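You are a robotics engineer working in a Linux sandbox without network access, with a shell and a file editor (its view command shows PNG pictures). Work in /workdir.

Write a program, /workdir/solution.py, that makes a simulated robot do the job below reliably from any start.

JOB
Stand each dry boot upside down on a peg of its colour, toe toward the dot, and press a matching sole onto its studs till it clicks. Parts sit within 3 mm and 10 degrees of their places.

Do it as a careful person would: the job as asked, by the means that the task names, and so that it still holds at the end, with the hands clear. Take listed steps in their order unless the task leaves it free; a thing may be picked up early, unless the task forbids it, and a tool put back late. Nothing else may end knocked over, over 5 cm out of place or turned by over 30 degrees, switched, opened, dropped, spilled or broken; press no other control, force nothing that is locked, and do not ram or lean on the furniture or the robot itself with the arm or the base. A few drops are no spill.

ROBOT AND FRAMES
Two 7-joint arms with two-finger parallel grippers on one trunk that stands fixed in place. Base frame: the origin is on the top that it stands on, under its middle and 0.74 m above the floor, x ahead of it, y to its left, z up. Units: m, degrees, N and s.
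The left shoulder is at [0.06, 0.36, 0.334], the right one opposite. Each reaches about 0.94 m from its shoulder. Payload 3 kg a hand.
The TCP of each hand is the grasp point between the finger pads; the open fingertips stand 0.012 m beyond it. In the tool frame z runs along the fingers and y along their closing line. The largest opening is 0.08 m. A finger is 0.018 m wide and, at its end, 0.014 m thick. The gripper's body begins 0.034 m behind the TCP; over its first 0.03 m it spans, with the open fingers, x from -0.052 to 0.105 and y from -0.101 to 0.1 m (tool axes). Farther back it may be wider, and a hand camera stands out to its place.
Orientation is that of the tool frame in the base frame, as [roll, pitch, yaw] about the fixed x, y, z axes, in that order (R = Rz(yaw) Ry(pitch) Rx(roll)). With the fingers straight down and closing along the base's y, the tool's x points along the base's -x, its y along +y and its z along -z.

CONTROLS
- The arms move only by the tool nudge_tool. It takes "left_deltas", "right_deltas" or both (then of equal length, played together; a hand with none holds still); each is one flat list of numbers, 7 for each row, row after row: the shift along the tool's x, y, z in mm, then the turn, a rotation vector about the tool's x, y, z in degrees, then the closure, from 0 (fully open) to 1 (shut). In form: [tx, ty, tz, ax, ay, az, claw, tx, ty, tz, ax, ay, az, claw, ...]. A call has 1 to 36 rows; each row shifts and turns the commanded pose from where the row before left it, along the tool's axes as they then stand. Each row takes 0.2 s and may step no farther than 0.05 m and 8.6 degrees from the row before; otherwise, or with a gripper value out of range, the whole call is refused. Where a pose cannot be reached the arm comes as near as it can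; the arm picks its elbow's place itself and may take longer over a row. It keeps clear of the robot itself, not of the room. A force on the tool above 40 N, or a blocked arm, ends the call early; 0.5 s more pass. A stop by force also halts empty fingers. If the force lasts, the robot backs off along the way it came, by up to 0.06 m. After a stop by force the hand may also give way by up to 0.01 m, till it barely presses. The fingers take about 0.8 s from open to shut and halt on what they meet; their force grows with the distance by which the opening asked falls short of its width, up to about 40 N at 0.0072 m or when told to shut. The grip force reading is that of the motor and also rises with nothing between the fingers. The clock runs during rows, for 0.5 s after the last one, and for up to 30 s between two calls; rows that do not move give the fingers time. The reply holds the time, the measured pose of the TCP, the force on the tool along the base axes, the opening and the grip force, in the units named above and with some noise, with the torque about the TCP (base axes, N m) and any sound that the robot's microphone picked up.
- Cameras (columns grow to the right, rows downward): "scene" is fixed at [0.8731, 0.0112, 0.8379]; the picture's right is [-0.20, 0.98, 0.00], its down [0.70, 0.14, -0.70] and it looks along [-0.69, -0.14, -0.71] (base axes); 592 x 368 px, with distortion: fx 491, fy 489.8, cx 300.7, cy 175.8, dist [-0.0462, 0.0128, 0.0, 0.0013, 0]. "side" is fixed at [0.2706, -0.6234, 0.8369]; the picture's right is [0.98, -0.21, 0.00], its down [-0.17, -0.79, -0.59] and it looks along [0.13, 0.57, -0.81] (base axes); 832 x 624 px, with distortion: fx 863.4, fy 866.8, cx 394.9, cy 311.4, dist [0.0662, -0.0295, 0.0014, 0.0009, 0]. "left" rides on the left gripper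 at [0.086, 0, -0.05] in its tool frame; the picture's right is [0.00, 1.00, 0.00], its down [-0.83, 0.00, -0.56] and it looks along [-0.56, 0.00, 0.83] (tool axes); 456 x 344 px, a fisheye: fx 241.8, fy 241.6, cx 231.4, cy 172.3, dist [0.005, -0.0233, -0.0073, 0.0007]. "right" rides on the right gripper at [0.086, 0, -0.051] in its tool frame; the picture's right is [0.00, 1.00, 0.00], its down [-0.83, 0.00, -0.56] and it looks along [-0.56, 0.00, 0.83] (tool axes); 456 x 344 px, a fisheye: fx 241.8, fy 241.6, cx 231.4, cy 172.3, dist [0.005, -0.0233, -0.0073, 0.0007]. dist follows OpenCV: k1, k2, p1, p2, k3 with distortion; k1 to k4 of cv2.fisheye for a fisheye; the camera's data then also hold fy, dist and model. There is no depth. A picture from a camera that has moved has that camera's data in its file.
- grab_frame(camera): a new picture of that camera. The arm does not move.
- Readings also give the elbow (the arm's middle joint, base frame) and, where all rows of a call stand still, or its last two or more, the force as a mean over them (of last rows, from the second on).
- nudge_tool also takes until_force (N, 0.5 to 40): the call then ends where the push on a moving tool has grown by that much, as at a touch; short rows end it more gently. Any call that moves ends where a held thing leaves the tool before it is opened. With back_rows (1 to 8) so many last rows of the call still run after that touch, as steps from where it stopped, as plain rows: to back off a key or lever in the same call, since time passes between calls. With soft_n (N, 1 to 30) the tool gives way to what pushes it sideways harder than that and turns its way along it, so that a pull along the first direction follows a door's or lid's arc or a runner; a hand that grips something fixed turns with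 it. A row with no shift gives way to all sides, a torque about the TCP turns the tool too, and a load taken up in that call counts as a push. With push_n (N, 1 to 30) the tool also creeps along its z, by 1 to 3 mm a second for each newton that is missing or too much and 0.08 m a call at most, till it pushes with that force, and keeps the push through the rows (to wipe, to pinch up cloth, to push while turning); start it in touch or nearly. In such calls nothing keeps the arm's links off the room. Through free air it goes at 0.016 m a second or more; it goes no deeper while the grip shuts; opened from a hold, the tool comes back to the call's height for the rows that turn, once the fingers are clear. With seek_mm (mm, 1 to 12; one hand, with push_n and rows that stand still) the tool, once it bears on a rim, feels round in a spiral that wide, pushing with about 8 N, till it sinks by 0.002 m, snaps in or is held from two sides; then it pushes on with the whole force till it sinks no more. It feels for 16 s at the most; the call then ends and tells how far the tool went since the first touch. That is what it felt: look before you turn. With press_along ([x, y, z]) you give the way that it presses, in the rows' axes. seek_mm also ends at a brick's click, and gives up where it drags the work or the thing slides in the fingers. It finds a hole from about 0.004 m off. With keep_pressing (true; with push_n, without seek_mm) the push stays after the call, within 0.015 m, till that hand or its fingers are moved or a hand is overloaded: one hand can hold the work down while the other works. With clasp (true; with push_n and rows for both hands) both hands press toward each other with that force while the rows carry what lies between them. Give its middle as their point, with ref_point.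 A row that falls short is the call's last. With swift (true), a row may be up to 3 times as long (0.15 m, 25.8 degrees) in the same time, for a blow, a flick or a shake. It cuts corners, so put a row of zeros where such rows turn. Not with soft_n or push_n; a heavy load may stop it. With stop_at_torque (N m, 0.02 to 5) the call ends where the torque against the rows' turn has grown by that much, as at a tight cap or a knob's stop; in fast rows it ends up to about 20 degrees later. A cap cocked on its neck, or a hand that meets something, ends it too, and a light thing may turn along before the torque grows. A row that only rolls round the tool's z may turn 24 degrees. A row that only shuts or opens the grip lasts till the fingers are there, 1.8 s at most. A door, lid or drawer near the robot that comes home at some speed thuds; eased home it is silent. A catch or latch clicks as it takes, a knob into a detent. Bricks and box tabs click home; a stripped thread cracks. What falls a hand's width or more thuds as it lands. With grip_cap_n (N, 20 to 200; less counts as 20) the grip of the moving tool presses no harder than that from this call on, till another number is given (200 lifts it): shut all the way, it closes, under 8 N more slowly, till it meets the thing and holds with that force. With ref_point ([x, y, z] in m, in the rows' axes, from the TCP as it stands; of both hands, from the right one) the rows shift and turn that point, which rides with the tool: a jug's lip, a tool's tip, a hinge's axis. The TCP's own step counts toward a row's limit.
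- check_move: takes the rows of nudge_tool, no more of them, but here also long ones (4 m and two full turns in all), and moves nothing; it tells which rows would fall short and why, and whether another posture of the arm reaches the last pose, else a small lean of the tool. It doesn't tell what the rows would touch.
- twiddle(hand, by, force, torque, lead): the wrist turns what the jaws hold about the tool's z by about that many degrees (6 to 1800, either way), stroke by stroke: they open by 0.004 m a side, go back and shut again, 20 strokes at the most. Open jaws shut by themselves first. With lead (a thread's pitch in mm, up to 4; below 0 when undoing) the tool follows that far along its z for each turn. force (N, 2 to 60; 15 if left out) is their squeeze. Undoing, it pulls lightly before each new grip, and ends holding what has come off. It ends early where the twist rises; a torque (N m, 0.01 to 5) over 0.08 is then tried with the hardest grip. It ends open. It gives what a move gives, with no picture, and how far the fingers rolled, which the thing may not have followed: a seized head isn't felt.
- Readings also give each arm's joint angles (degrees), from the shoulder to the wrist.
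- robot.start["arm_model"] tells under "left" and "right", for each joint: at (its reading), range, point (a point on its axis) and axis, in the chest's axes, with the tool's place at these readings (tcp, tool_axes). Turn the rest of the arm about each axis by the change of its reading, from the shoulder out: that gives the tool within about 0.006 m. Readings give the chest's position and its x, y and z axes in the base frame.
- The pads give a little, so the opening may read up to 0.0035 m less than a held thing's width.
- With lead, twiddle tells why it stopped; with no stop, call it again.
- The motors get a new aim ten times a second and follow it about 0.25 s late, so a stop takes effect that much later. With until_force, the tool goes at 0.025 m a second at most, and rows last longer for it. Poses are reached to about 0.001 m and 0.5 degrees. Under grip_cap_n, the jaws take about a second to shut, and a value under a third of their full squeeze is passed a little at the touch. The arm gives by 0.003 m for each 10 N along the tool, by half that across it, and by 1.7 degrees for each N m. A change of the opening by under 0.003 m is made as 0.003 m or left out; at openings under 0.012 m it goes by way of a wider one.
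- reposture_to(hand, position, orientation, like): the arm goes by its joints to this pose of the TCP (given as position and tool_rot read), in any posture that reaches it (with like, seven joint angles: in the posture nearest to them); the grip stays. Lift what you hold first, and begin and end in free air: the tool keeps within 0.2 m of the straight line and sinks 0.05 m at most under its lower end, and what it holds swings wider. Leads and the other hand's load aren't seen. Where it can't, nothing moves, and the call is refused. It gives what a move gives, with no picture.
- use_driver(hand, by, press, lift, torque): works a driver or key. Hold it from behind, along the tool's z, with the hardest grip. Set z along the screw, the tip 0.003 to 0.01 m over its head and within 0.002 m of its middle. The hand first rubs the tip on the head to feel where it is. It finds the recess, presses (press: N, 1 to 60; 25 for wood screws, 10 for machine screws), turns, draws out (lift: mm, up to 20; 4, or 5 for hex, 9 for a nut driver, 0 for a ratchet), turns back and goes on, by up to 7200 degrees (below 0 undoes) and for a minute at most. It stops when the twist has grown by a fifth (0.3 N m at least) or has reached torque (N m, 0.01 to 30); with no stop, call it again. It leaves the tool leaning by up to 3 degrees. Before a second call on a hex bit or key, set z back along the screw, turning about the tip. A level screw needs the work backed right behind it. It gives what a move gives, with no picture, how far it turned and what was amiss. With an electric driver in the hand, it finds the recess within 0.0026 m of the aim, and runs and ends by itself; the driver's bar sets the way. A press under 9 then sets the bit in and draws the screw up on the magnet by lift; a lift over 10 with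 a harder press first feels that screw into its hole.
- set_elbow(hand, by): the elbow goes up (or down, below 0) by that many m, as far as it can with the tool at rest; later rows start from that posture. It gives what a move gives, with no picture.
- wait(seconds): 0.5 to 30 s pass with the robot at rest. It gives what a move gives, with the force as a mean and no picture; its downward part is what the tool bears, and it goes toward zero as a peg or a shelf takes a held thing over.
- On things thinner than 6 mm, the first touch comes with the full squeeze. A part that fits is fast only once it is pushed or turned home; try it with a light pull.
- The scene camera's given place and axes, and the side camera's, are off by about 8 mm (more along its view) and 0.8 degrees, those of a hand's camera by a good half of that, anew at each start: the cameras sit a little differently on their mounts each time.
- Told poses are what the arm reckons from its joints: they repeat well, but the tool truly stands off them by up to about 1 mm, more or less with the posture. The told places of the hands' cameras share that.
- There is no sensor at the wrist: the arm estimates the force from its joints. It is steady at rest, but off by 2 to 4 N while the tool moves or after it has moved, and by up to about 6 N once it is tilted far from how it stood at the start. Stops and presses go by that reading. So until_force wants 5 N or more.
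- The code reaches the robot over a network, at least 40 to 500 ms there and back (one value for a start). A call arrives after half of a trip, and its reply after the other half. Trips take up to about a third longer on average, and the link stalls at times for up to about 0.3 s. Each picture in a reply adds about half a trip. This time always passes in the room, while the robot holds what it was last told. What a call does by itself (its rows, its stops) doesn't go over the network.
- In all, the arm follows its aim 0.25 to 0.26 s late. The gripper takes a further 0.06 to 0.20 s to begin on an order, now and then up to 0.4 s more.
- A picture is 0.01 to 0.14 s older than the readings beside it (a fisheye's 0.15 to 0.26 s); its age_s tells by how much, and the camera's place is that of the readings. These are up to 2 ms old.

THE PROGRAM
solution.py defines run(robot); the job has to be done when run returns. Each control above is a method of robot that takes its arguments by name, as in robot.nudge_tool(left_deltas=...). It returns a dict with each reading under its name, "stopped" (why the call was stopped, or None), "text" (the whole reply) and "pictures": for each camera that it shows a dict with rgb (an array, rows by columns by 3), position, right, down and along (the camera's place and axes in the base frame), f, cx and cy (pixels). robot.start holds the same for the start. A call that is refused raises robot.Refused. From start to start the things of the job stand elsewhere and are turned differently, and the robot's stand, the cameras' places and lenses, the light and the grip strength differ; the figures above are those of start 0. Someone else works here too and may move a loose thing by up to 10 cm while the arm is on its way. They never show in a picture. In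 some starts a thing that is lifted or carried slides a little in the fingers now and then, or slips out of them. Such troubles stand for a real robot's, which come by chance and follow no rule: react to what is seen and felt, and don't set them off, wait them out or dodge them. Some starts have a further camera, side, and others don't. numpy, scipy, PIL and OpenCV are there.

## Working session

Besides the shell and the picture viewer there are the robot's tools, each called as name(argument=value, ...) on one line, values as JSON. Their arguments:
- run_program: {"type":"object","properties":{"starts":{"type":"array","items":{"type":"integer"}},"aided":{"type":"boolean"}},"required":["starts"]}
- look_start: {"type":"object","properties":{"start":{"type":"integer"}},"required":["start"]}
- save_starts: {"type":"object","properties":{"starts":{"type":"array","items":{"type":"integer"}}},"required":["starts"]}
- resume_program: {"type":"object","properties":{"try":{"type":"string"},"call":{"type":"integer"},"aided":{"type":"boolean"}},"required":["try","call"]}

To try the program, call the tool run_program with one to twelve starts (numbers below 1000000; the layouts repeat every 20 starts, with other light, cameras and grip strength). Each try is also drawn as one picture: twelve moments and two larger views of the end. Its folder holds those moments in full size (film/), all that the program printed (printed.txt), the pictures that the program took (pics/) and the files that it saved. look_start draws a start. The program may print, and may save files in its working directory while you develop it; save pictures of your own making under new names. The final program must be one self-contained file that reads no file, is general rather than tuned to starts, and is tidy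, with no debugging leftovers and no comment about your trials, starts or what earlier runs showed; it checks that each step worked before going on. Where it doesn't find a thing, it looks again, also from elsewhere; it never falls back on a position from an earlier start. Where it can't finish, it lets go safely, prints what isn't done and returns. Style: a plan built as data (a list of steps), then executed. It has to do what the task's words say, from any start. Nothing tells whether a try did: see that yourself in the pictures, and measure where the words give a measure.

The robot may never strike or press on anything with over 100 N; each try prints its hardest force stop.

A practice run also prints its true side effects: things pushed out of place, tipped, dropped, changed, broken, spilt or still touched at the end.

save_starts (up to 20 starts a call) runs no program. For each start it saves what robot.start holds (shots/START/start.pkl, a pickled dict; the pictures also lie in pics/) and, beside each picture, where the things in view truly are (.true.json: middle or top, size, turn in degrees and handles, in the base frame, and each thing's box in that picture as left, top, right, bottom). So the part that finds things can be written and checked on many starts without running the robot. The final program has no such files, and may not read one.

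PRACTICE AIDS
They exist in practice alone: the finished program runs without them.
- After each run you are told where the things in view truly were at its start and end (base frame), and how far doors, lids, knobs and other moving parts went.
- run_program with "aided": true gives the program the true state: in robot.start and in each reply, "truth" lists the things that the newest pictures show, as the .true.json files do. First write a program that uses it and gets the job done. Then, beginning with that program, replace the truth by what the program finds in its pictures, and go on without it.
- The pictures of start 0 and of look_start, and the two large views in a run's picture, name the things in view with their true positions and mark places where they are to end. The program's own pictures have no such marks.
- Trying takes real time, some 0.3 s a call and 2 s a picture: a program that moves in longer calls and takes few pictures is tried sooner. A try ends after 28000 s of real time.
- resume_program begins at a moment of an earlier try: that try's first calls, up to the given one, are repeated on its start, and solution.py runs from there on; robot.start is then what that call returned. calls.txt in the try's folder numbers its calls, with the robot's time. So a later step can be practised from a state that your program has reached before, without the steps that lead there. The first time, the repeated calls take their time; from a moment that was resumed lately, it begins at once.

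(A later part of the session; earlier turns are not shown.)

```bash
mkdir -p /workdir/dev; cd /workdir; cat > dev/lib0.py <<'EOF'
import numpy as np, cv2, pickle, math
from scipy.spatial.transform import Rotation as Rot
def rpy(r): return Rot.from_euler('xyz', r, degrees=True).as_matrix()
def rv(v): return Rot.from_rotvec(np.radians(v)).as_matrix()
DOWN=np.diag([-1.,1,-1])
def Rz(a): return rv([0,0,a])
def Ry(a): return rv([0,a,0])
def Rx(a): return rv([a,0,0])
class B:
    def __init__(s,robot):
        s.r=robot; s.last=robot.start; s.log=[]
        s.claw={h:1-robot.start[h+'_opening']/0.08 for h in('left','right')}
        s.claw={h:min(1,max(0,c)) for h,c in s.claw.items()}
    def pose(s,h): return np.array(s.last[h+'_position']), rpy(s.last[h+'_tool_rot'])
    def rows(s,h,p,R,claw=None,step=0.035,turn=7,n=None,start=None):
        p0,R0=start or s.pose(h)
        if claw is None: claw=s.claw[h]
        w=Rot.from_matrix(R0.T@R).as_rotvec()
        if n is None: n=max(1,math.ceil(np.linalg.norm(p-p0)/step),math.ceil(np.degrees(np.linalg.norm(w))/turn))
        out=[]
        for i in range(n):
            Ri=R0@Rot.from_rotvec(w*i/n).as_matrix()
            out.append(list(Ri.T@(p-p0)/n*1000)+list(np.degrees(w)/n)+[claw])
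        return out
    def call(s,h,rows,**kw):
        s.claw[h]=rows[-1][6]
        for i in range(0,len(rows),36):
            s.last=s.r.nudge_tool(**{h+'_deltas':[float(x) for r in rows[i:i+36] for x in r]},**kw)
            if s.last['stopped']: print('STOP',s.last['stopped']); break
        return s.last
    def move(s,h,p,R=None,claw=None,step=0.035,turn=7,**kw):
        p=np.array(p,float)
        if R is None: R=s.pose(h)[1]
        s.call(h,s.rows(h,p,R,claw,step,turn),**kw)
        q,Q=s.pose(h)
        print(h,'to',p.round(4),'err',((q-p)*1000).round(1),np.degrees(Rot.from_matrix(Q@R.T).as_rotvec()).round(1),'F',s.last[h+'_contact_force'],'q',s.last[h+'_joint angles'],'t',s.last['t'])
        return s.last
    def grip(s,h,w,**kw):
        s.call(h,[[0,0,0,0,0,0,1-w/0.08]],**kw)
        print(h,'grip',w,s.last[h+'_opening'],s.last[h+'_grasp_force'],s.last[h+'_contact_force'])
    def snap(s,cam,tag=''):
        r=s.r.grab_frame(camera=cam)
        d=dict(r['pictures'][cam]); d['tag']=tag; d['cam']=cam
        for h in('left','right'):
            d[h+'_pose']=s.pose(h); d[h+'_opening']=s.last[h+'_opening']
        d['truth']=r.get('truth'); d['keys']=list(r.keys())
        s.log.append(d); return d
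    def save(s): pickle.dump(s.log,open('log.pkl','wb'))
def cam_pose(target,dist,yaw,elev):
    """tool pose whose camera looks at target along heading yaw, depressed by elev"""
    R=Rz(yaw)@Ry(elev-55.8)@DOWN
    along=R@np.array([-0.562,0,0.827])
    c=np.array(target)-along*dist
    return c-R@np.array([0.086,0,-0.05]),R
EOF
cat > dev/e1.py <<'EOF'
def run(robot):
    b=B(robot)
    h='right'
    r=b.move(h,[0.35,-0.2,0.25],DOWN)
    print(r['text']); print(r.keys(), r['pictures'].keys())
    b.snap(h,'over')
    b.move(h,[0.25,-0.08,0.14],DOWN); b.snap(h,'block')
    b.move(h,[0.24,-0.05,0.105],DOWN); b.snap(h,'block')
    b.move(h,[0.24,-0.09,0.105],Rz(45)@DOWN); b.snap(h,'block')
    b.move(h,[0.23,-0.09,0.105],Rz(90)@DOWN); b.snap(h,'block')
    b.move(h,[0.222,-0.254,0.12],Rz(90)@DOWN); b.snap(h,'blue')
    for yaw in (90,45,0,-45,-90):
        b.move(h,[0.222,-0.254,0.055],Rz(yaw)@DOWN); b.snap(h,'blue')
    b.move(h,[0.318,-0.186,0.10],Rz(-90)@DOWN)
    for yaw in (-90,-45,0,45,90,135):
        b.move(h,[0.318,-0.186,0.05],Rz(yaw)@DOWN); b.snap(h,'pink')
    b.move(h,[0.406,-0.088,0.10],Rz(120)@DOWN)
    for yaw in (120,75,30,-15,-60):
        b.move(h,[0.406,-0.088,0.04],Rz(yaw)@DOWN); b.snap(h,'sole')
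    b.move(h,[0.406,-0.2,0.2],DOWN)
    for w in (0.08,0.05,0.03,0.02,0.0):
        b.grip(h,w); b.snap(h,'fingers')
    b.grip(h,0.08)
    b.snap('scene');b.snap('side')
    b.save()
EOF
cat dev/lib0.py dev/e1.py > solution.py
```

```text
(no output)
```

run_program(starts=[0], aided=true)

```text
start 0: the program ran to its end; ended at 58 s after 60 calls; force stops 0; side effects: none; picture: runs/003_start0/film.png
truly, at the start (base frame, m): dry blue boot middle [0.222, -0.254, 0.02], turned 17.0 degrees; dry blue boot middle [0.316, 0.088, 0.02], turned -120.0 degrees; dry pink boot middle [0.318, -0.186, 0.018], turned 66.0 degrees; dry pink boot middle [0.228, 0.153, 0.018], turned 106.0 degrees; large black sole middle [0.119, 0.052, 0.006], turned -173.0 degrees; large black sole middle [0.406, -0.088, 0.006], turned 121.0 degrees; small brown sole middle [0.343, 0.25, 0.006], turned -23.0 degrees; small brown sole middle [0.123, -0.217, 0.006], turned 94.0 degrees
truly, at the end (base frame, m): dry blue boot middle [0.222, -0.254, 0.02], turned 17.0 degrees; dry blue boot middle [0.316, 0.088, 0.02], turned -120.0 degrees; dry pink boot middle [0.318, -0.186, 0.018], turned 66.0 degrees; dry pink boot middle [0.228, 0.153, 0.018], turned 106.0 degrees; large black sole middle [0.119, 0.052, 0.006], turned -173.0 degrees; large black sole middle [0.406, -0.088, 0.006], turned 121.0 degrees; small brown sole middle [0.343, 0.25, 0.006], turned -23.0 degrees; small brown sole middle [0.123, -0.217, 0.006], turned 94.0 degrees; small work board middle [0.275, -0.05, 0.005], turned 90.0 degrees; peg block middle [0.227, -0.05, 0.04], turned 90.0 degrees
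, -73.9, 92.4, 173.9, 90.3, 73.9, -83.4] t 16.9
right to [ 0.222 -0.254  0.055] err [ 8.4 82.7 45.3] [  0.5   1.2 164.1] F [-1.5, 0.7, -1.5] q [-9.4, -71.4, 92.4, 173.7, 89.4, 71.7, -76.6] t 18.0
right to [ 0.318 -0.186  0.1  ] err [ 0.6  0.1 -0.6] [ 0.1  0.1 -0.3] F [-0.7, 0.4, 0.1] q [-36.7, -61.6, 93.1, 164.1, 84.6, 62.0, 71.6] t 23.9
right to [ 0.318 -0.186  0.05 ] err [-0.6  0.5 -0.3] [-0.   0.1  0.5] F [-1.1, 0.8, -0.4] q [-45.1, -57.9, 105.9, 161.4, 93.5, 54.8, 66.6] t 25.0
right to [ 0.318 -0.186  0.05 ] err [ 0.5 -0.1  0.1] [-0.  0. -0.] F [-0.6, 1.0, -0.7] q [-45.0, -58.5, 105.8, 161.4, 93.7, 55.3, 21.9] t 27.1
right to [ 0.318 -0.186  0.05 ] err [ 0.1 -0.1  0.1] [ 0.1 -0.  -0.1] F [-0.3, 0.0, -1.7] q [-45.7, -56.4, 105.9, 161.4, 93.0, 53.4, -23.2] t 29.3
right to [ 0.318 -0.186  0.05 ] err [ 0.  -0.2 -0.3] [-0.   0.1  0.4] F [-0.9, 2.3, -1.0] q [-45.2, -57.8, 105.8, 161.4, 93.4, 54.8, -68.5] t 31.5
right to [ 0.318 -0.186  0.05 ] err [0.1 0.  0.1] [-0.2 -0.5 -0.4] F [-0.9, 1.8, -1.4] q [-44.3, -59.1, 105.9, 161.6, 94.2, 55.3, -112.4] t 33.8
right to [ 0.318 -0.186  0.05 ] err [-0.5  0.  -0.2] [0.2 0.1 0.3] F [-0.4, 0.0, -0.3] q [-44.9, -58.4, 105.7, 161.5, 93.9, 55.3, -158.5] t 36.0
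right to [ 0.406 -0.088  0.1  ] err [ 0.6 -0.8  0. ] [-0.3  0.4 -0.5] F [-0.5, -0.1, -1.0] q [-56.8, -54.8, 101.7, 141.9, 73.8, 56.5, -129.4] t 37.8
right to [ 0.406 -0.088  0.04 ] err [ 1.   0.7 -0.3] [-0.1 -0.2  0.1] F [-0.2, 0.9, -0.1] q [-65.0, -55.0, 114.1, 139.5, 80.9, 49.0, -133.5] t 38.8
right to [ 0.406 -0.088  0.04 ] err [-0.2  0.1 -0.1] [ 0.3 -0.3 -0.1] F [-0.4, 0.8, -0.8] q [-65.3, -53.9, 114.5, 139.9, 81.0, 48.0, -88.7] t 41.0
right to [ 0.406 -0.088  0.04 ] err [-0.3 -0.6 -0.2] [0.2 0.3 0.3] F [-1.2, -0.8, -1.0] q [-65.2, -54.6, 114.1, 139.7, 80.8, 49.3, -44.0] t 43.2
right to [ 0.406 -0.088  0.04 ] err [-0.2  0.6 -0.5] [-0.2 -0.3 -0.3] F [-1.2, 1.3, -1.6] q [-65.2, -54.2, 114.5, 139.7, 80.4, 48.1, 2.1] t 45.3
right to [ 0.406 -0.088  0.04 ] err [-0.2  0.1  0.7] [ 0.  -0.1 -0.1] F [-0.4, 1.4, -1.3] q [-64.8, -54.9, 113.8, 139.7, 81.0, 49.3, 46.5] t 47.5
right to [ 0.406 -0.2    0.2  ] err [ 1.3 -0.8  0.5] [-0.   0.1  0.5] F [-0.2, 1.0, -1.3] q [-43.9, -44.1, 72.6, 153.8, 52.8, 56.6, -13.9] t 50.1
right grip 0.08 0.08 0.0 [-0.3, 1.0, -1.3]
right grip 0.05 0.0499 0.1 [-0.3, 1.1, -1.4]
right grip 0.03 0.0299 0.1 [-0.4, 1.1, -1.4]
right grip 0.02 0.02 0.0 [-0.3, 1.0, -1.4]
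right grip 0.0 0.0 31.4 [-0.4, 1.0, -1.4]
right grip 0.08 0.08 0.1 [-0.3, 0.9, -1.3]
```

```bash
cd /workdir; ls runs/003_start0 runs/003_start0/pics | head -30; head -c 4500 runs/003_start0/printed.txt; head -5 runs/003_start0/calls.txt | cut -c1-300
```

```text
runs/003_start0:
calls.txt
film
film.png
log.pkl
pics
printed.txt
solution.py

runs/003_start0/pics:
000_left.json
000_left.png
000_right.json
000_right.png
000_scene.json
000_scene.png
000_side.json
000_side.png
002_right.json
002_right.png
004_right.json
004_right.png
007_right.json
007_right.png
009_right.json
009_right.png
011_right.json
011_right.png
014_right.json
014_right.png
right to [ 0.35 -0.2   0.25] err [-0.5 -0.3 -0.1] [-0.  -0.1 -0.1] F [0.5, 1.9, -0.5] q [16.0, -33.9, 14.0, 163.4, 10.1, 49.9, 21.3] t 2.4
t: 2.4
left_position: [0.6368, 0.214, 0.2576]
left_tool_rot: [180.0, 0.0, 180.0]
left_contact_force: [0.3, 0.2, 0.0]
left_moment: [-0.03, 0.02, 0.03]
left_opening: 0.08
left_grasp_force: 0.0
left_joint angles: [8.0, 12.5, 6.5, 113.8, -1.7, 53.8, 15.4]
left_elbow: [0.2062, 0.3298, 0.6249]
right_position: [0.3495, -0.2003, 0.2499]
right_tool_rot: [180.0, 0.1, 179.9]
right_contact_force: [0.5, 1.9, -0.5]
right_moment: [-0.35, 0.09, -0.16]
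right_opening: 0.08
right_grasp_force: 0.1
right_joint angles: [16.0, -33.9, 14.0, 163.4, 10.1, 49.9, 21.3]
right_elbow: [-0.0509, -0.3711, 0.641]
right joints allow a turn about the tool's z of: [130.0, -280.0]
chest position: [0.0, -0.0, 0.3339]
chest axes: [[1.0, 0.0, 0.0], [0.0, 1.0, 0.0], [0.0, 0.0, 1.0]]
dict_keys(['stopped', 'text', 't', 'left_position', 'left_tool_rot', 'left_contact_force', 'left_moment', 'left_opening', 'left_grasp_force', 'left_joint angles', 'left_elbow', 'right_position', 'right_tool_rot', 'right_contact_force', 'right_moment', 'right_opening', 'right_grasp_force', 'right_joint angles', 'right_elbow', "right joints allow a turn about the tool's z of", 'chest position', 'chest axes', 'truth', 'pictures']) dict_keys([])
right to [ 0.25 -0.08  0.14] err [-0.2 -0.4  0.1] [-0.1 -0.1 -0.1] F [-0.3, 1.6, -0.5] q [26.5, -14.3, 34.1, 166.8, 18.0, 26.3, 43.7] t 4.4
right to [ 0.24  -0.05   0.105] err [-0.4  0.9  0.5] [0.1 0.1 0.3] F [-1.0, 0.4, -0.5] q [21.2, -2.1, 39.9, 163.6, 4.9, 18.0, 56.2] t 5.5
right to [ 0.24  -0.09   0.105] err [ 0.6 -0.2 -0.1] [ 0.1  0.4 -0. ] F [0.1, -0.3, -0.9] q [27.9, -6.8, 32.0, 169.3, 13.6, 17.0, 1.7] t 7.7
right to [ 0.23  -0.09   0.105] err [ 0.  -0.5 -0.6] [ 0.1 -0.   0. ] F [-0.2, 1.3, -1.5] q [35.3, -7.3, 25.9, 170.5, 11.6, 16.3, -40.1] t 9.9
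right to [ 0.222 -0.254  0.12 ] err [ 4.4 94.5 -8.2] [-0.1 -0.4 -0.2] F [-0.5, 1.2, 0.2] q [-5.8, -60.7, 86.1, 173.8, 82.6, 60.9, -88.6] t 12.6
right to [ 0.222 -0.254  0.055] err [ 4.6 90.5 53.3] [-0.2  0.  -0.1] F [-0.8, 0.9, -1.5] q [-7.0, -76.9, 91.6, 173.8, 89.9, 76.8, -90.4] t 13.9
right to [ 0.222 -0.254  0.055] err [ 5.9 89.2 51.8] [-0.2  0.1 43.9] F [-0.4, 1.4, -0.4] q [-7.4, -76.7, 92.1, 173.8, 90.4, 76.5, -89.9] t 14.9
right to [ 0.222 -0.254  0.055] err [ 7.2 87.1 49.5] [-0.1  0.2 85.6] F [0.2, 1.3, -1.4] q [-8.2, -72.8, 91.6, 173.8, 89.4, 72.8, -87.2] t 15.9
right to [ 0.222 -0.254  0.055] err [ 7.7 84.8 47.9] [  0.    0.4 126.3] F [-0.5, 1.0, 0.5] q [-8.4, -73.9, 92.4, 173.9, 90.3, 73.9, -83.4] t 16.9
right to [ 0.222 -0.254  0.055] err [ 8.4 82.7 45.3] [  0.5   1.2 164.1] F [-1.5, 0.7, -1.5] q [-9.4, -71.4, 92.4, 173.7, 89.4, 71.7, -76.6] t 18.0
right to [ 0.318 -0.186  0.1  ] err [ 0.6  0.1 -0.6] [ 0.1  0.1 -0.3] F [-0.7, 0.4, 0.1] q [-36.7, -61.6, 93.1, 164.1, 84.6, 62.0, 71.6] t 23.9
right to [ 0.318 -0.186  0.05 ] err [-0.6  0.5 -0.3] [-0.   0.1  0.5] F [-1.1, 0.8, -0.4] q [-45.1, -57.9, 105.9, 161.4, 93.5, 54.8, 66.6] t 25.0
right to [ 0.318 -0.186  0.05 ] err [ 0.5 -0.1  0.1] [-0.  0. -0.] F [-0.6, 1.0, -0.7] q [-45.0, -58.5, 105.8, 161.4, 93.7, 55.3, 21.9] t 27.1
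right to [ 0.318 -0.186  0.05 ] err [ 0.1 -0.1  0.1] [ 0.1 -0.  -0.1] F [-0.3, 0.0, -1.7] q [-45.7, -56.4, 105.9, 161.4, 93.0, 53.4, -23.2] t 29.3
right to [ 0.318 -0.186  0.05 ] err [ 0.  -0.2 -0.3] [-0.   0.1  0.4] F [-0.9, 2.3, -1.0] q [-45.2, -57.8, 105.8, 161.4, 93.4, 54.8, -68.5] t 31.5
right to [ 0.318 -0.186  0.05 ] err [0.1 0.  0.1] [-0.2 -0.5 -0.4] F [-0.9, 1.8, -1.4] q [-44.3, -59.1, 105.9, 161.6, 94.2, 55.3, -112.4] t 33.8
right to [ 0.318 -0.186  0.05 ] err [-0.5  0.  -0.2] [0.2 0.1 0.3] F [-0.4, 0.0, -0.3] q [-44.9, -58.4, 105.7, 161.5, 93.9, 55.3, -158.5] t 36.0
right to [ 0.406 -0.088  0.1  ] err [ 0.6 -0.8  0. ] [-0.3  0.4 -0.5] F [-0.5, -0.1, -1.0] q [-56.8, -54.8, 101.7, 141.9, 73.8, 56.5, -129.4] t 37.8
right to [ 0.406 -0.088  0.04 ] err [ 1.   0.7 -0.3] [-0.1 -0.2  0.1] F [-0.2, 0.9, -0.1] q [-65.0, -55.0, 114.1, 139.5, 80.9, 49.0, -133.5] t 38.8
right to [ 0.406 -0.088  0.04 ] err [-0.2  0.1 -0.1] [ 0.3 -0.3 -0.1] F [-0.4, 0.8, -0.8] q [-65.3, -53.9, 114.5, 139.9, 81.0, 48.0, -88.7] t 41.0
right to [ 0.406 -0.088  0.04 ] err [-0.3 -0.6 -0.2] [0.2 0.3 0.3] F [-1.2, -0.8, -1.0] q [-65.2, -54.6, 114.1, 139.7, 80.8, 49.3, -44.0] t 43.2
right to [ 0.406 -0.088  0.04 ] err [-0.2  0.6 -0.5] [-0.2 -0.3 -0.3] F [-1.2, 1.3, -1.6] q [-65.2, -54.2, 114.5, 139.7, 81 2.4 s nudge_tool
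2 2.5 s grab_frame
3 4.4 s nudge_tool
4 4.5 s grab_frame
5 5.5 s nudge_tool
```

View /workdir/runs/003_start0/film.png

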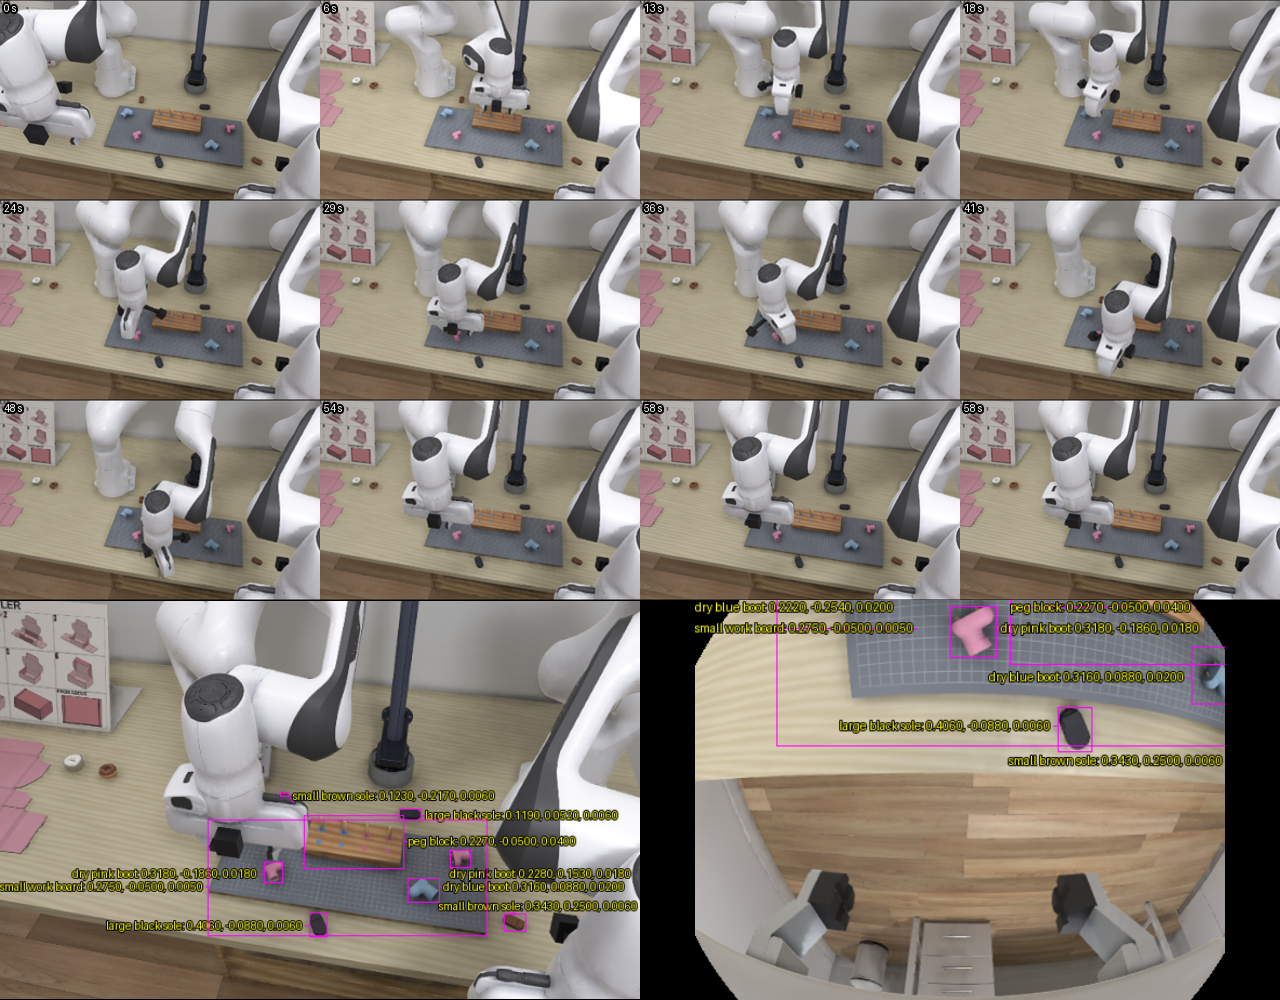

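```bash
cd /workdir; cat > dev/mont.py <<'EOF'
import sys,pickle,cv2,numpy as np
def mont(ims,cols,out,labels=None):
    h=max(i.shape[0] for i in ims); w=max(i.shape[1] for i in ims)
    rows=(len(ims)+cols-1)//cols
    M=np.zeros((rows*h,cols*w,3),np.uint8)
    for k,i in enumerate(ims):
        i=np.ascontiguousarray(i[:,:,::-1])
        cv2.putText(i,str(labels[k]) if labels else str(k),(3,14),0,0.45,(0,255,255),1)
        M[k//cols*h:k//cols*h+i.shape[0],k%cols*w:k%cols*w+i.shape[1]]=i
    cv2.imwrite(out,M)
if __name__=='__main__':
    L=pickle.load(open(sys.argv[1],'rb'))
    idx=eval(sys.argv[2]); cols=int(sys.argv[3]); sc=float(sys.argv[4]) if len(sys.argv)>4 else 1
    crop=eval(sys.argv[5]) if len(sys.argv)>5 else None
    ims=[L[i]['rgb'] for i in idx]
    if crop: ims=[i[crop[1]:crop[3],crop[0]:crop[2]] for i in ims]
    ims=[cv2.resize(i,None,fx=sc,fy=sc,interpolation=cv2.INTER_CUBIC) for i in ims]
    mont(ims,cols,'/workdir/pics/v.png',[f"{i} {L[i]['tag']}" for i in idx])
EOF
python3 dev/mont.py runs/003_start0/log.pkl "[1,2,3,4,11,13,15,17,19,21,23,26]" 3
```

```text
(no output)
```

View /workdir/pics/v.png

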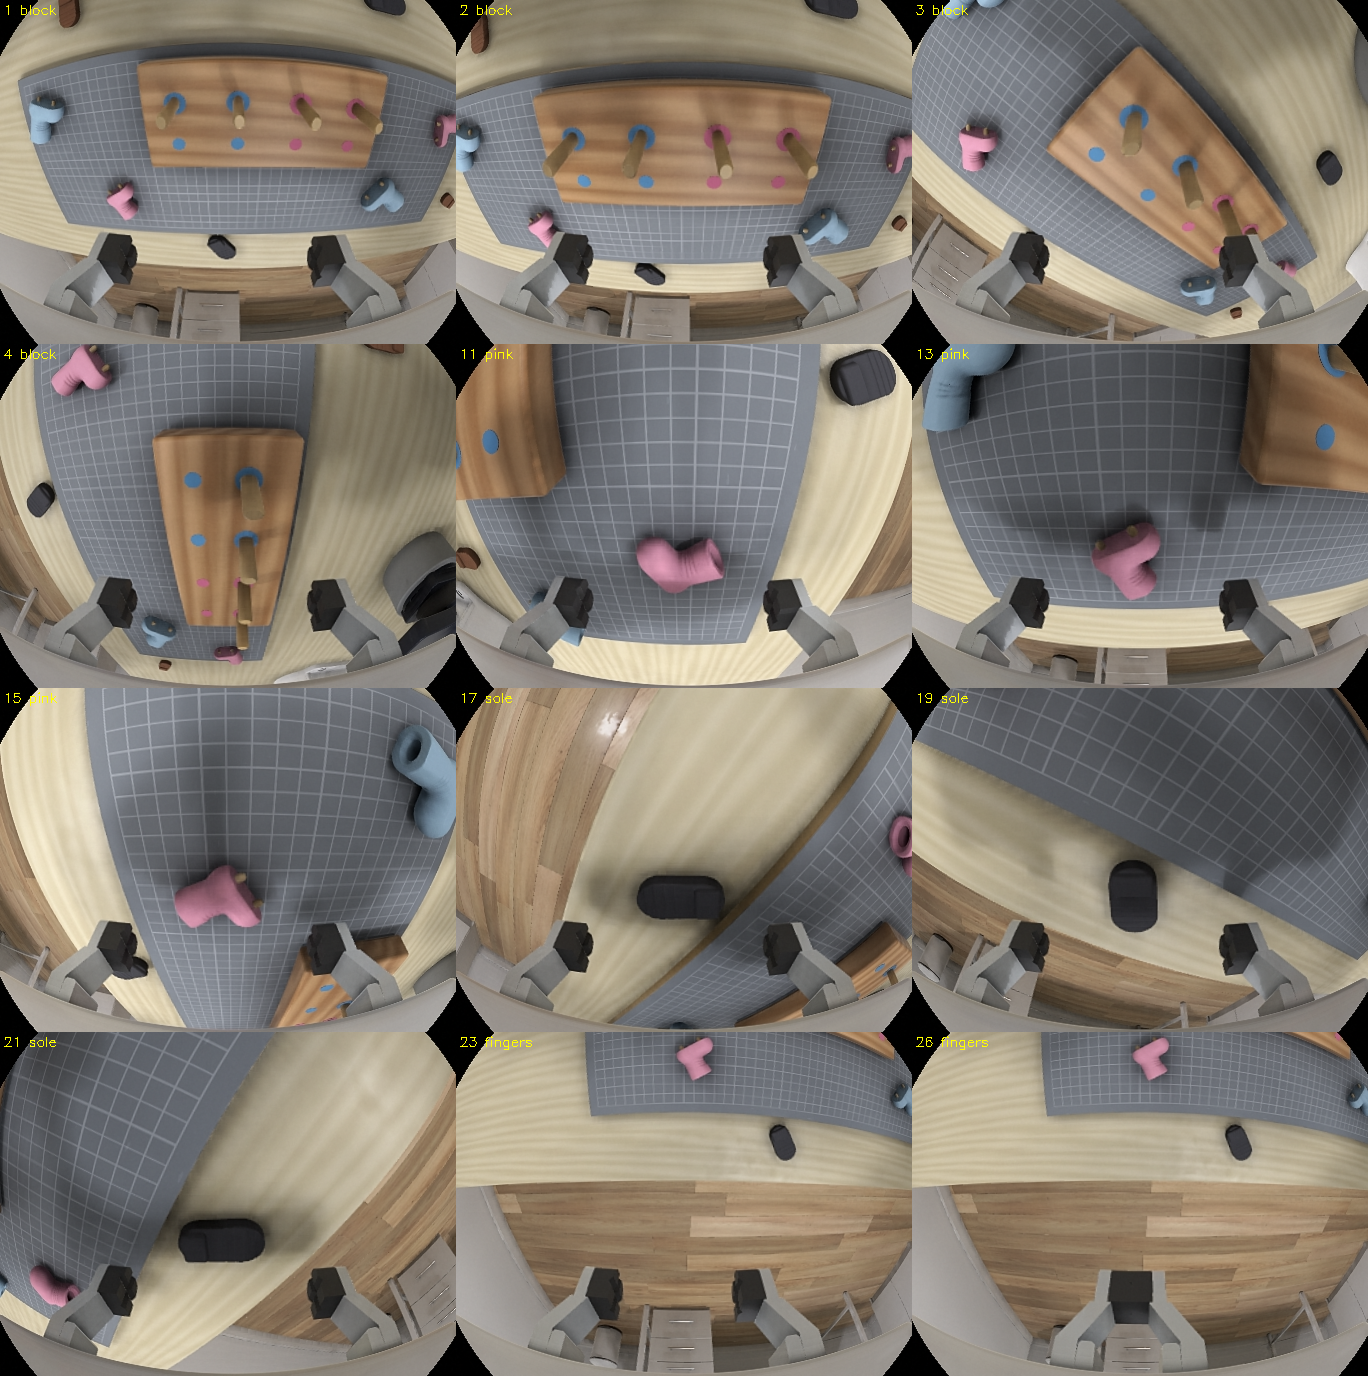

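```bash
cd /workdir; cat > dev/z1.py <<'EOF'
import pickle,cv2,numpy as np,sys
sys.path.insert(0,'dev')
from mont import mont
L=pickle.load(open('runs/003_start0/log.pkl','rb'))
def crop(i,c,s=110,g=1.0):
    im=cv2.getRectSubPix(L[i]['rgb'],(s,s),c)
    im=(255*(im/255.)**g).astype(np.uint8)
    return cv2.resize(im,(330,330),interpolation=cv2.INTER_CUBIC)
ims=[crop(11,(225,220)),crop(12,(220,220)),crop(13,(215,215)),crop(14,(215,212)),crop(15,(218,210)),crop(16,(220,212)),crop(15,(410,90)),crop(14,(228,60),220),
crop(17,(224,210),g=.5),crop(19,(221,208),g=.5),crop(21,(221,208),g=.5),crop(26,(220,285),g=.6)]
mont(ims,4,'pics/v.png')
for t in L[2]['truth']: print(t)
EOF
python3 dev/z1.py
```

```text
{'name': 'dry blue boot', 'centre': [0.222, -0.254, 0.02], 'size': [0.022, 0.043, 0.044], 'yaw': 17.0, 'tilt': 93, 'foot_top_z': [0.007, 0.033]}
{'name': 'dry blue boot', 'centre': [0.316, 0.088, 0.02], 'size': [0.022, 0.043, 0.044], 'yaw': -120.0, 'tilt': 90, 'foot_top_z': [0.009, 0.031]}
{'name': 'dry pink boot', 'centre': [0.318, -0.186, 0.018], 'size': [0.018, 0.036, 0.036], 'yaw': 66.0, 'tilt': 93, 'foot_top_z': [0.008, 0.029]}
{'name': 'dry pink boot', 'centre': [0.228, 0.153, 0.018], 'size': [0.018, 0.036, 0.036], 'yaw': 106.0, 'tilt': 90, 'foot_top_z': [0.009, 0.027]}
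{'name': 'large black sole', 'centre': [0.119, 0.052, 0.006], 'size': [0.024, 0.044, 0.011], 'yaw': -173.0, 'tilt': 0, 'foot_top_z': [0.0, 0.011]}
{'name': 'large black sole', 'centre': [0.406, -0.088, 0.006], 'size': [0.024, 0.044, 0.011], 'yaw': 121.0, 'tilt': 0, 'foot_top_z': [0.0, 0.011]}
{'name': 'small brown sole', 'centre': [0.343, 0.25, 0.006], 'size': [0.02, 0.037, 0.011], 'yaw': -23.0, 'tilt': 0, 'foot_top_z': [0.0, 0.011]}
{'name': 'small brown sole', 'centre': [0.123, -0.217, 0.006], 'size': [0.02, 0.037, 0.011], 'yaw': 94.0, 'tilt': 0, 'foot_top_z': [0.0, 0.011]}
{'name': 'peg block', 'centre': [0.227, -0.05, 0.04], 'size': [0.184, 0.084, 0.061], 'yaw': 90.0, 'tilt': 0, 'foot_top_z': [0.009, 0.07]}
{'name': 'small work board', 'centre': [0.275, -0.05, 0.005], 'size': [0.5, 0.2, 0.009], 'yaw': 90.0, 'tilt': 0, 'foot_top_z': [0.0, 0.009]}
```

View /workdir/pics/v.png

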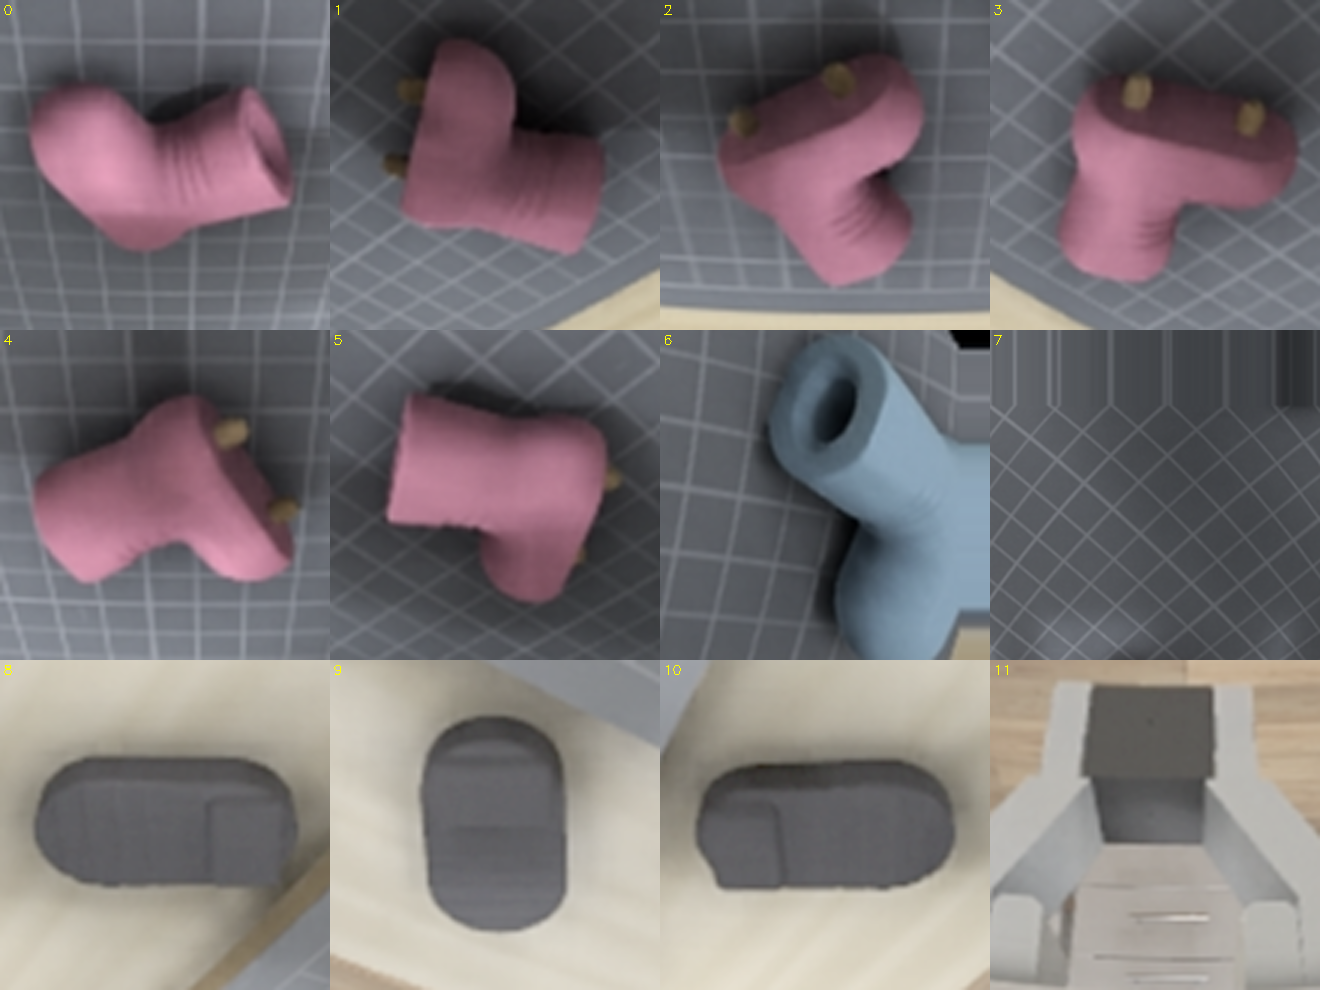

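```bash
cd /workdir; cat > dev/vis0.py <<'EOF'
import numpy as np, cv2, pickle
from scipy.spatial.transform import Rotation as Rot
from scipy.optimize import least_squares
class Cam:
    def __init__(s,d,corr=None):
        s.d=d; s.rgb=d['rgb']
        s.c=np.array(d['position'],float); R=np.array([d['right'],d['down'],d['along']],float).T
        u,_,vt=np.linalg.svd(R); s.R=u@vt
        if corr is not None:
            s.c=s.c+s.R@corr[:3]; s.R=s.R@Rot.from_rotvec(corr[3:]).as_matrix()
        s.f=np.array([d['f'],d['fy']]); s.pp=np.array([d['cx'],d['cy']]); s.k=np.array(d['dist'],float); s.fish=d['model']=='fisheye'
    def proj(s,P):
        q=(np.asarray(P,float)-s.c)@s.R
        if s.fish:
            r=np.hypot(q[...,0],q[...,1])+1e-12; t=np.arctan2(r,q[...,2]); t2=t*t; k=s.k
            td=t*(1+t2*(k[0]+t2*(k[1]+t2*(k[2]+t2*k[3]))))
            return q[...,:2]*(td/r)[...,None]*s.f+s.pp
        x=q[...,0]/q[...,2]; y=q[...,1]/q[...,2]; r2=x*x+y*y; k=s.k
        g=1+r2*(k[0]+r2*(k[1]+r2*k[4]))
        return np.stack([x*g+2*k[2]*x*y+k[3]*(r2+2*x*x),y*g+k[2]*(r2+2*y*y)+2*k[3]*x*y],-1)*s.f+s.pp
    def ray(s,uv):
        m=(np.asarray(uv,float)-s.pp)/s.f; k=s.k
        if s.fish:
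            td=np.linalg.norm(m,axis=-1)+1e-12; t=td.copy()
            for _ in range(12):
                t2=t*t; t=td/(1+t2*(k[0]+t2*(k[1]+t2*(k[2]+t2*k[3]))))
            q=np.concatenate([m*(np.sin(t)/td)[...,None],np.cos(t)[...,None]],-1)
        else:
            n=m.copy()
            for _ in range(8):
                x,y=n[...,0],n[...,1]; r2=x*x+y*y; g=1+r2*(k[0]+r2*(k[1]+r2*k[4]))
                n=(m-np.stack([2*k[2]*x*y+k[3]*(r2+2*x*x),k[2]*(r2+2*y*y)+2*k[3]*x*y],-1))/g[...,None]
            q=np.concatenate([n,np.ones_like(n[...,:1])],-1); q/=np.linalg.norm(q,axis=-1,keepdims=True)
        return q@s.R.T
    def hit(s,uv,z):
        r=s.ray(uv); return s.c+r*((z-s.c[2])/r[...,2])[...,None]
    def ortho(s,o,ex,ey,w,h,res):
        X,Y=np.meshgrid((np.arange(w)-(w-1)/2)*res,(np.arange(h)-(h-1)/2)*res)
        uv=s.proj(np.asarray(o)+X[...,None]*np.asarray(ex)+Y[...,None]*np.asarray(ey)).astype(np.float32)
        return cv2.remap(s.rgb,uv[...,0],uv[...,1],cv2.INTER_CUBIC)
EOF
cat > dev/c1.py <<'EOF'
import sys; sys.path.insert(0,'dev')
from vis0 import *; from mont import mont
L=pickle.load(open('runs/003_start0/log.pkl','rb'))
for d in L[:5]:
    p,R=d['right_pose']; c=Cam(d); print(d['age_s'],(R.T@(c.c-p)*1000).round(2),np.degrees(Rot.from_matrix(R.T@c.R).as_rotvec()).round(2))
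obs=[]
for i,d in enumerate(L[:17]):
    c=Cam(d); lab=cv2.cvtColor(d['rgb'],cv2.COLOR_RGB2LAB).astype(float)
    b=lab[...,2]-128
    n,cc,st,cen=cv2.connectedComponentsWithStats((b<8).astype(np.uint8))
    for k in range(1,n):
        if 30<st[k,4]<900:
            P=c.hit(cen[k],0.03)
            for j in range(4):
                if np.linalg.norm(P[:2]-[0.243,-0.05+(j-1.5)*0.044])<0.01: obs.append((i,j,cen[k])); print(i,j,P.round(4),st[k,4])
def res(x):
    return np.concatenate([Cam(L[i],x[:6]).proj(x[6+3*j:9+3*j])-uv for i,j,uv in obs]+[x[:3]/0.005*0.2,x[3:6]/0.01*0.2])
x0=np.r_[np.zeros(6),np.ravel([[0.243,-0.05+(j-1.5)*0.044,0.03] for j in range(4)])]
r=least_squares(res,x0,loss='soft_l1',f_scale=0.5,x_scale=0.001); print(r.x[:3]*1000,np.degrees(r.x[3:6]));print(r.x[6:].reshape(4,3)*1000); print(r.fun.round(1))
np.save('dev/corr3.npy',r.x[:6])
mont([Cam(L[i],r.x[:6]).ortho([0.227,-0.05,r.x[8]],[0,1,0],[1,0,0],680,340,0.0003) for i in (1,2,3,4)],2,'pics/v.png')
EOF
python3 dev/c1.py
```

```text
0.228 [ 84.71  -0.75 -49.65] [-26.86 -26.74  86.98]
0.234 [ 85.61  -0.54 -49.45] [-26.83 -26.73  86.99]
0.233 [ 84.6   -1.37 -49.75] [-26.9  -26.72  86.98]
0.214 [ 85.8   -1.51 -49.41] [-26.79 -26.86  87.09]
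0.229 [ 87.31  -1.   -49.35] [-26.76 -26.85  87.09]
0 0 [ 0.2479 -0.1214  0.03  ] 69
0 1 [ 0.2478 -0.0773  0.03  ] 61
1 1 [ 0.2467 -0.0767  0.03  ] 158
1 0 [ 0.2468 -0.1207  0.03  ] 145
1 2 [ 0.2468 -0.0324  0.03  ] 110
1 3 [0.2468 0.0117 0.03  ] 84
2 0 [ 0.2474 -0.121   0.03  ] 141
2 1 [ 0.2474 -0.0771  0.03  ] 183
2 2 [ 0.2474 -0.0329  0.03  ] 144
2 3 [0.2476 0.0114 0.03  ] 118
3 0 [ 0.251  -0.1216  0.03  ] 224
3 1 [ 0.2514 -0.0774  0.03  ] 171
11 0 [ 0.244  -0.1145  0.03  ] 347
13 0 [ 0.2465 -0.1221  0.03  ] 424
14 0 [ 0.2508 -0.1209  0.03  ] 138
14 1 [ 0.2508 -0.0761  0.03  ] 72
15 0 [ 0.2528 -0.1174  0.03  ] 78
15 1 [ 0.2526 -0.0719  0.03  ] 44
[ 5.96894933 -1.13049052  6.27931065] [ 0.3071144  -0.40477321  0.07776276]
[[ 248.99079594 -116.46056089   23.74071678]
 [ 249.25034223  -72.25421922   23.52802584]
 [ 247.51286199  -28.378362     26.11565252]
 [ 247.13799817   14.42263344   26.9705612 ]]
[ 0.2 -0.4  0.2 -0.2 -0.4  0.9 -0.5  0.7  0.1  0.1  0.1  0.1 -0.3 -0.2
 -0.1 -0.1 -0.1 -0.1 -0.1 -0.1  0.2  0.4  0.4  0.1  0.4 -0.   0.1 -0.1
  0.1 -0.3  0.  -0.2 -0.3  0.1 -0.3 -0.2  0.2 -0.   0.3  0.1 -0.1  0. ]
```

View /workdir/pics/v.png

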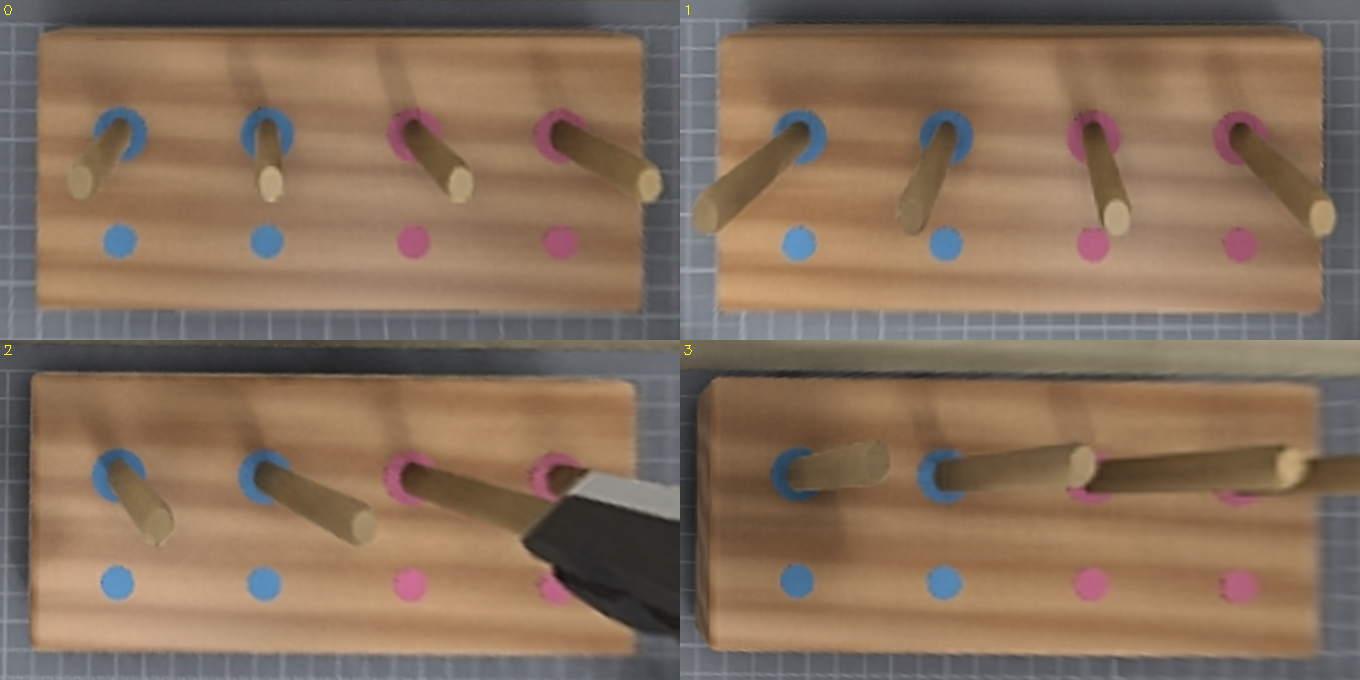

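```bash
cd /workdir; cat > dev/c2.py <<'EOF'
import sys; sys.path.insert(0,'dev')
from vis0 import *; from mont import mont
ims=[]
def grid(im,w,h,res):
    im=im.copy()
    for k in range(-10,11):
        x=int(w/2+k*0.05/res); cv2.line(im,(x,0),(x,h),(255,0,0) if k==0 else (0,255,0),1)
        y=int(h/2+k*0.05/res); cv2.line(im,(0,y),(w,y),(255,0,0) if k==0 else (0,255,0),1)
    return im
for i,c,ex in [(7,'scene',[-1,0,0]),(10,'scene',[1,0,0]),(17,'side',[-1,0,0]),(2,'side',[0,1,0]),(12,'scene',[0,1,0]),(16,'side',[0,1,0])]:
    s=pickle.load(open(f'shots/{i}/start.pkl','rb')); C=Cam(s['pictures'][c])
    ims.append(grid(C.ortho([0,0,0.2],ex,[0,0,-1],400,500,0.001),400,500,0.001))
mont(ims,3,'pics/v.png')
EOF
python3 dev/c2.py
```

```text
(no output)
```

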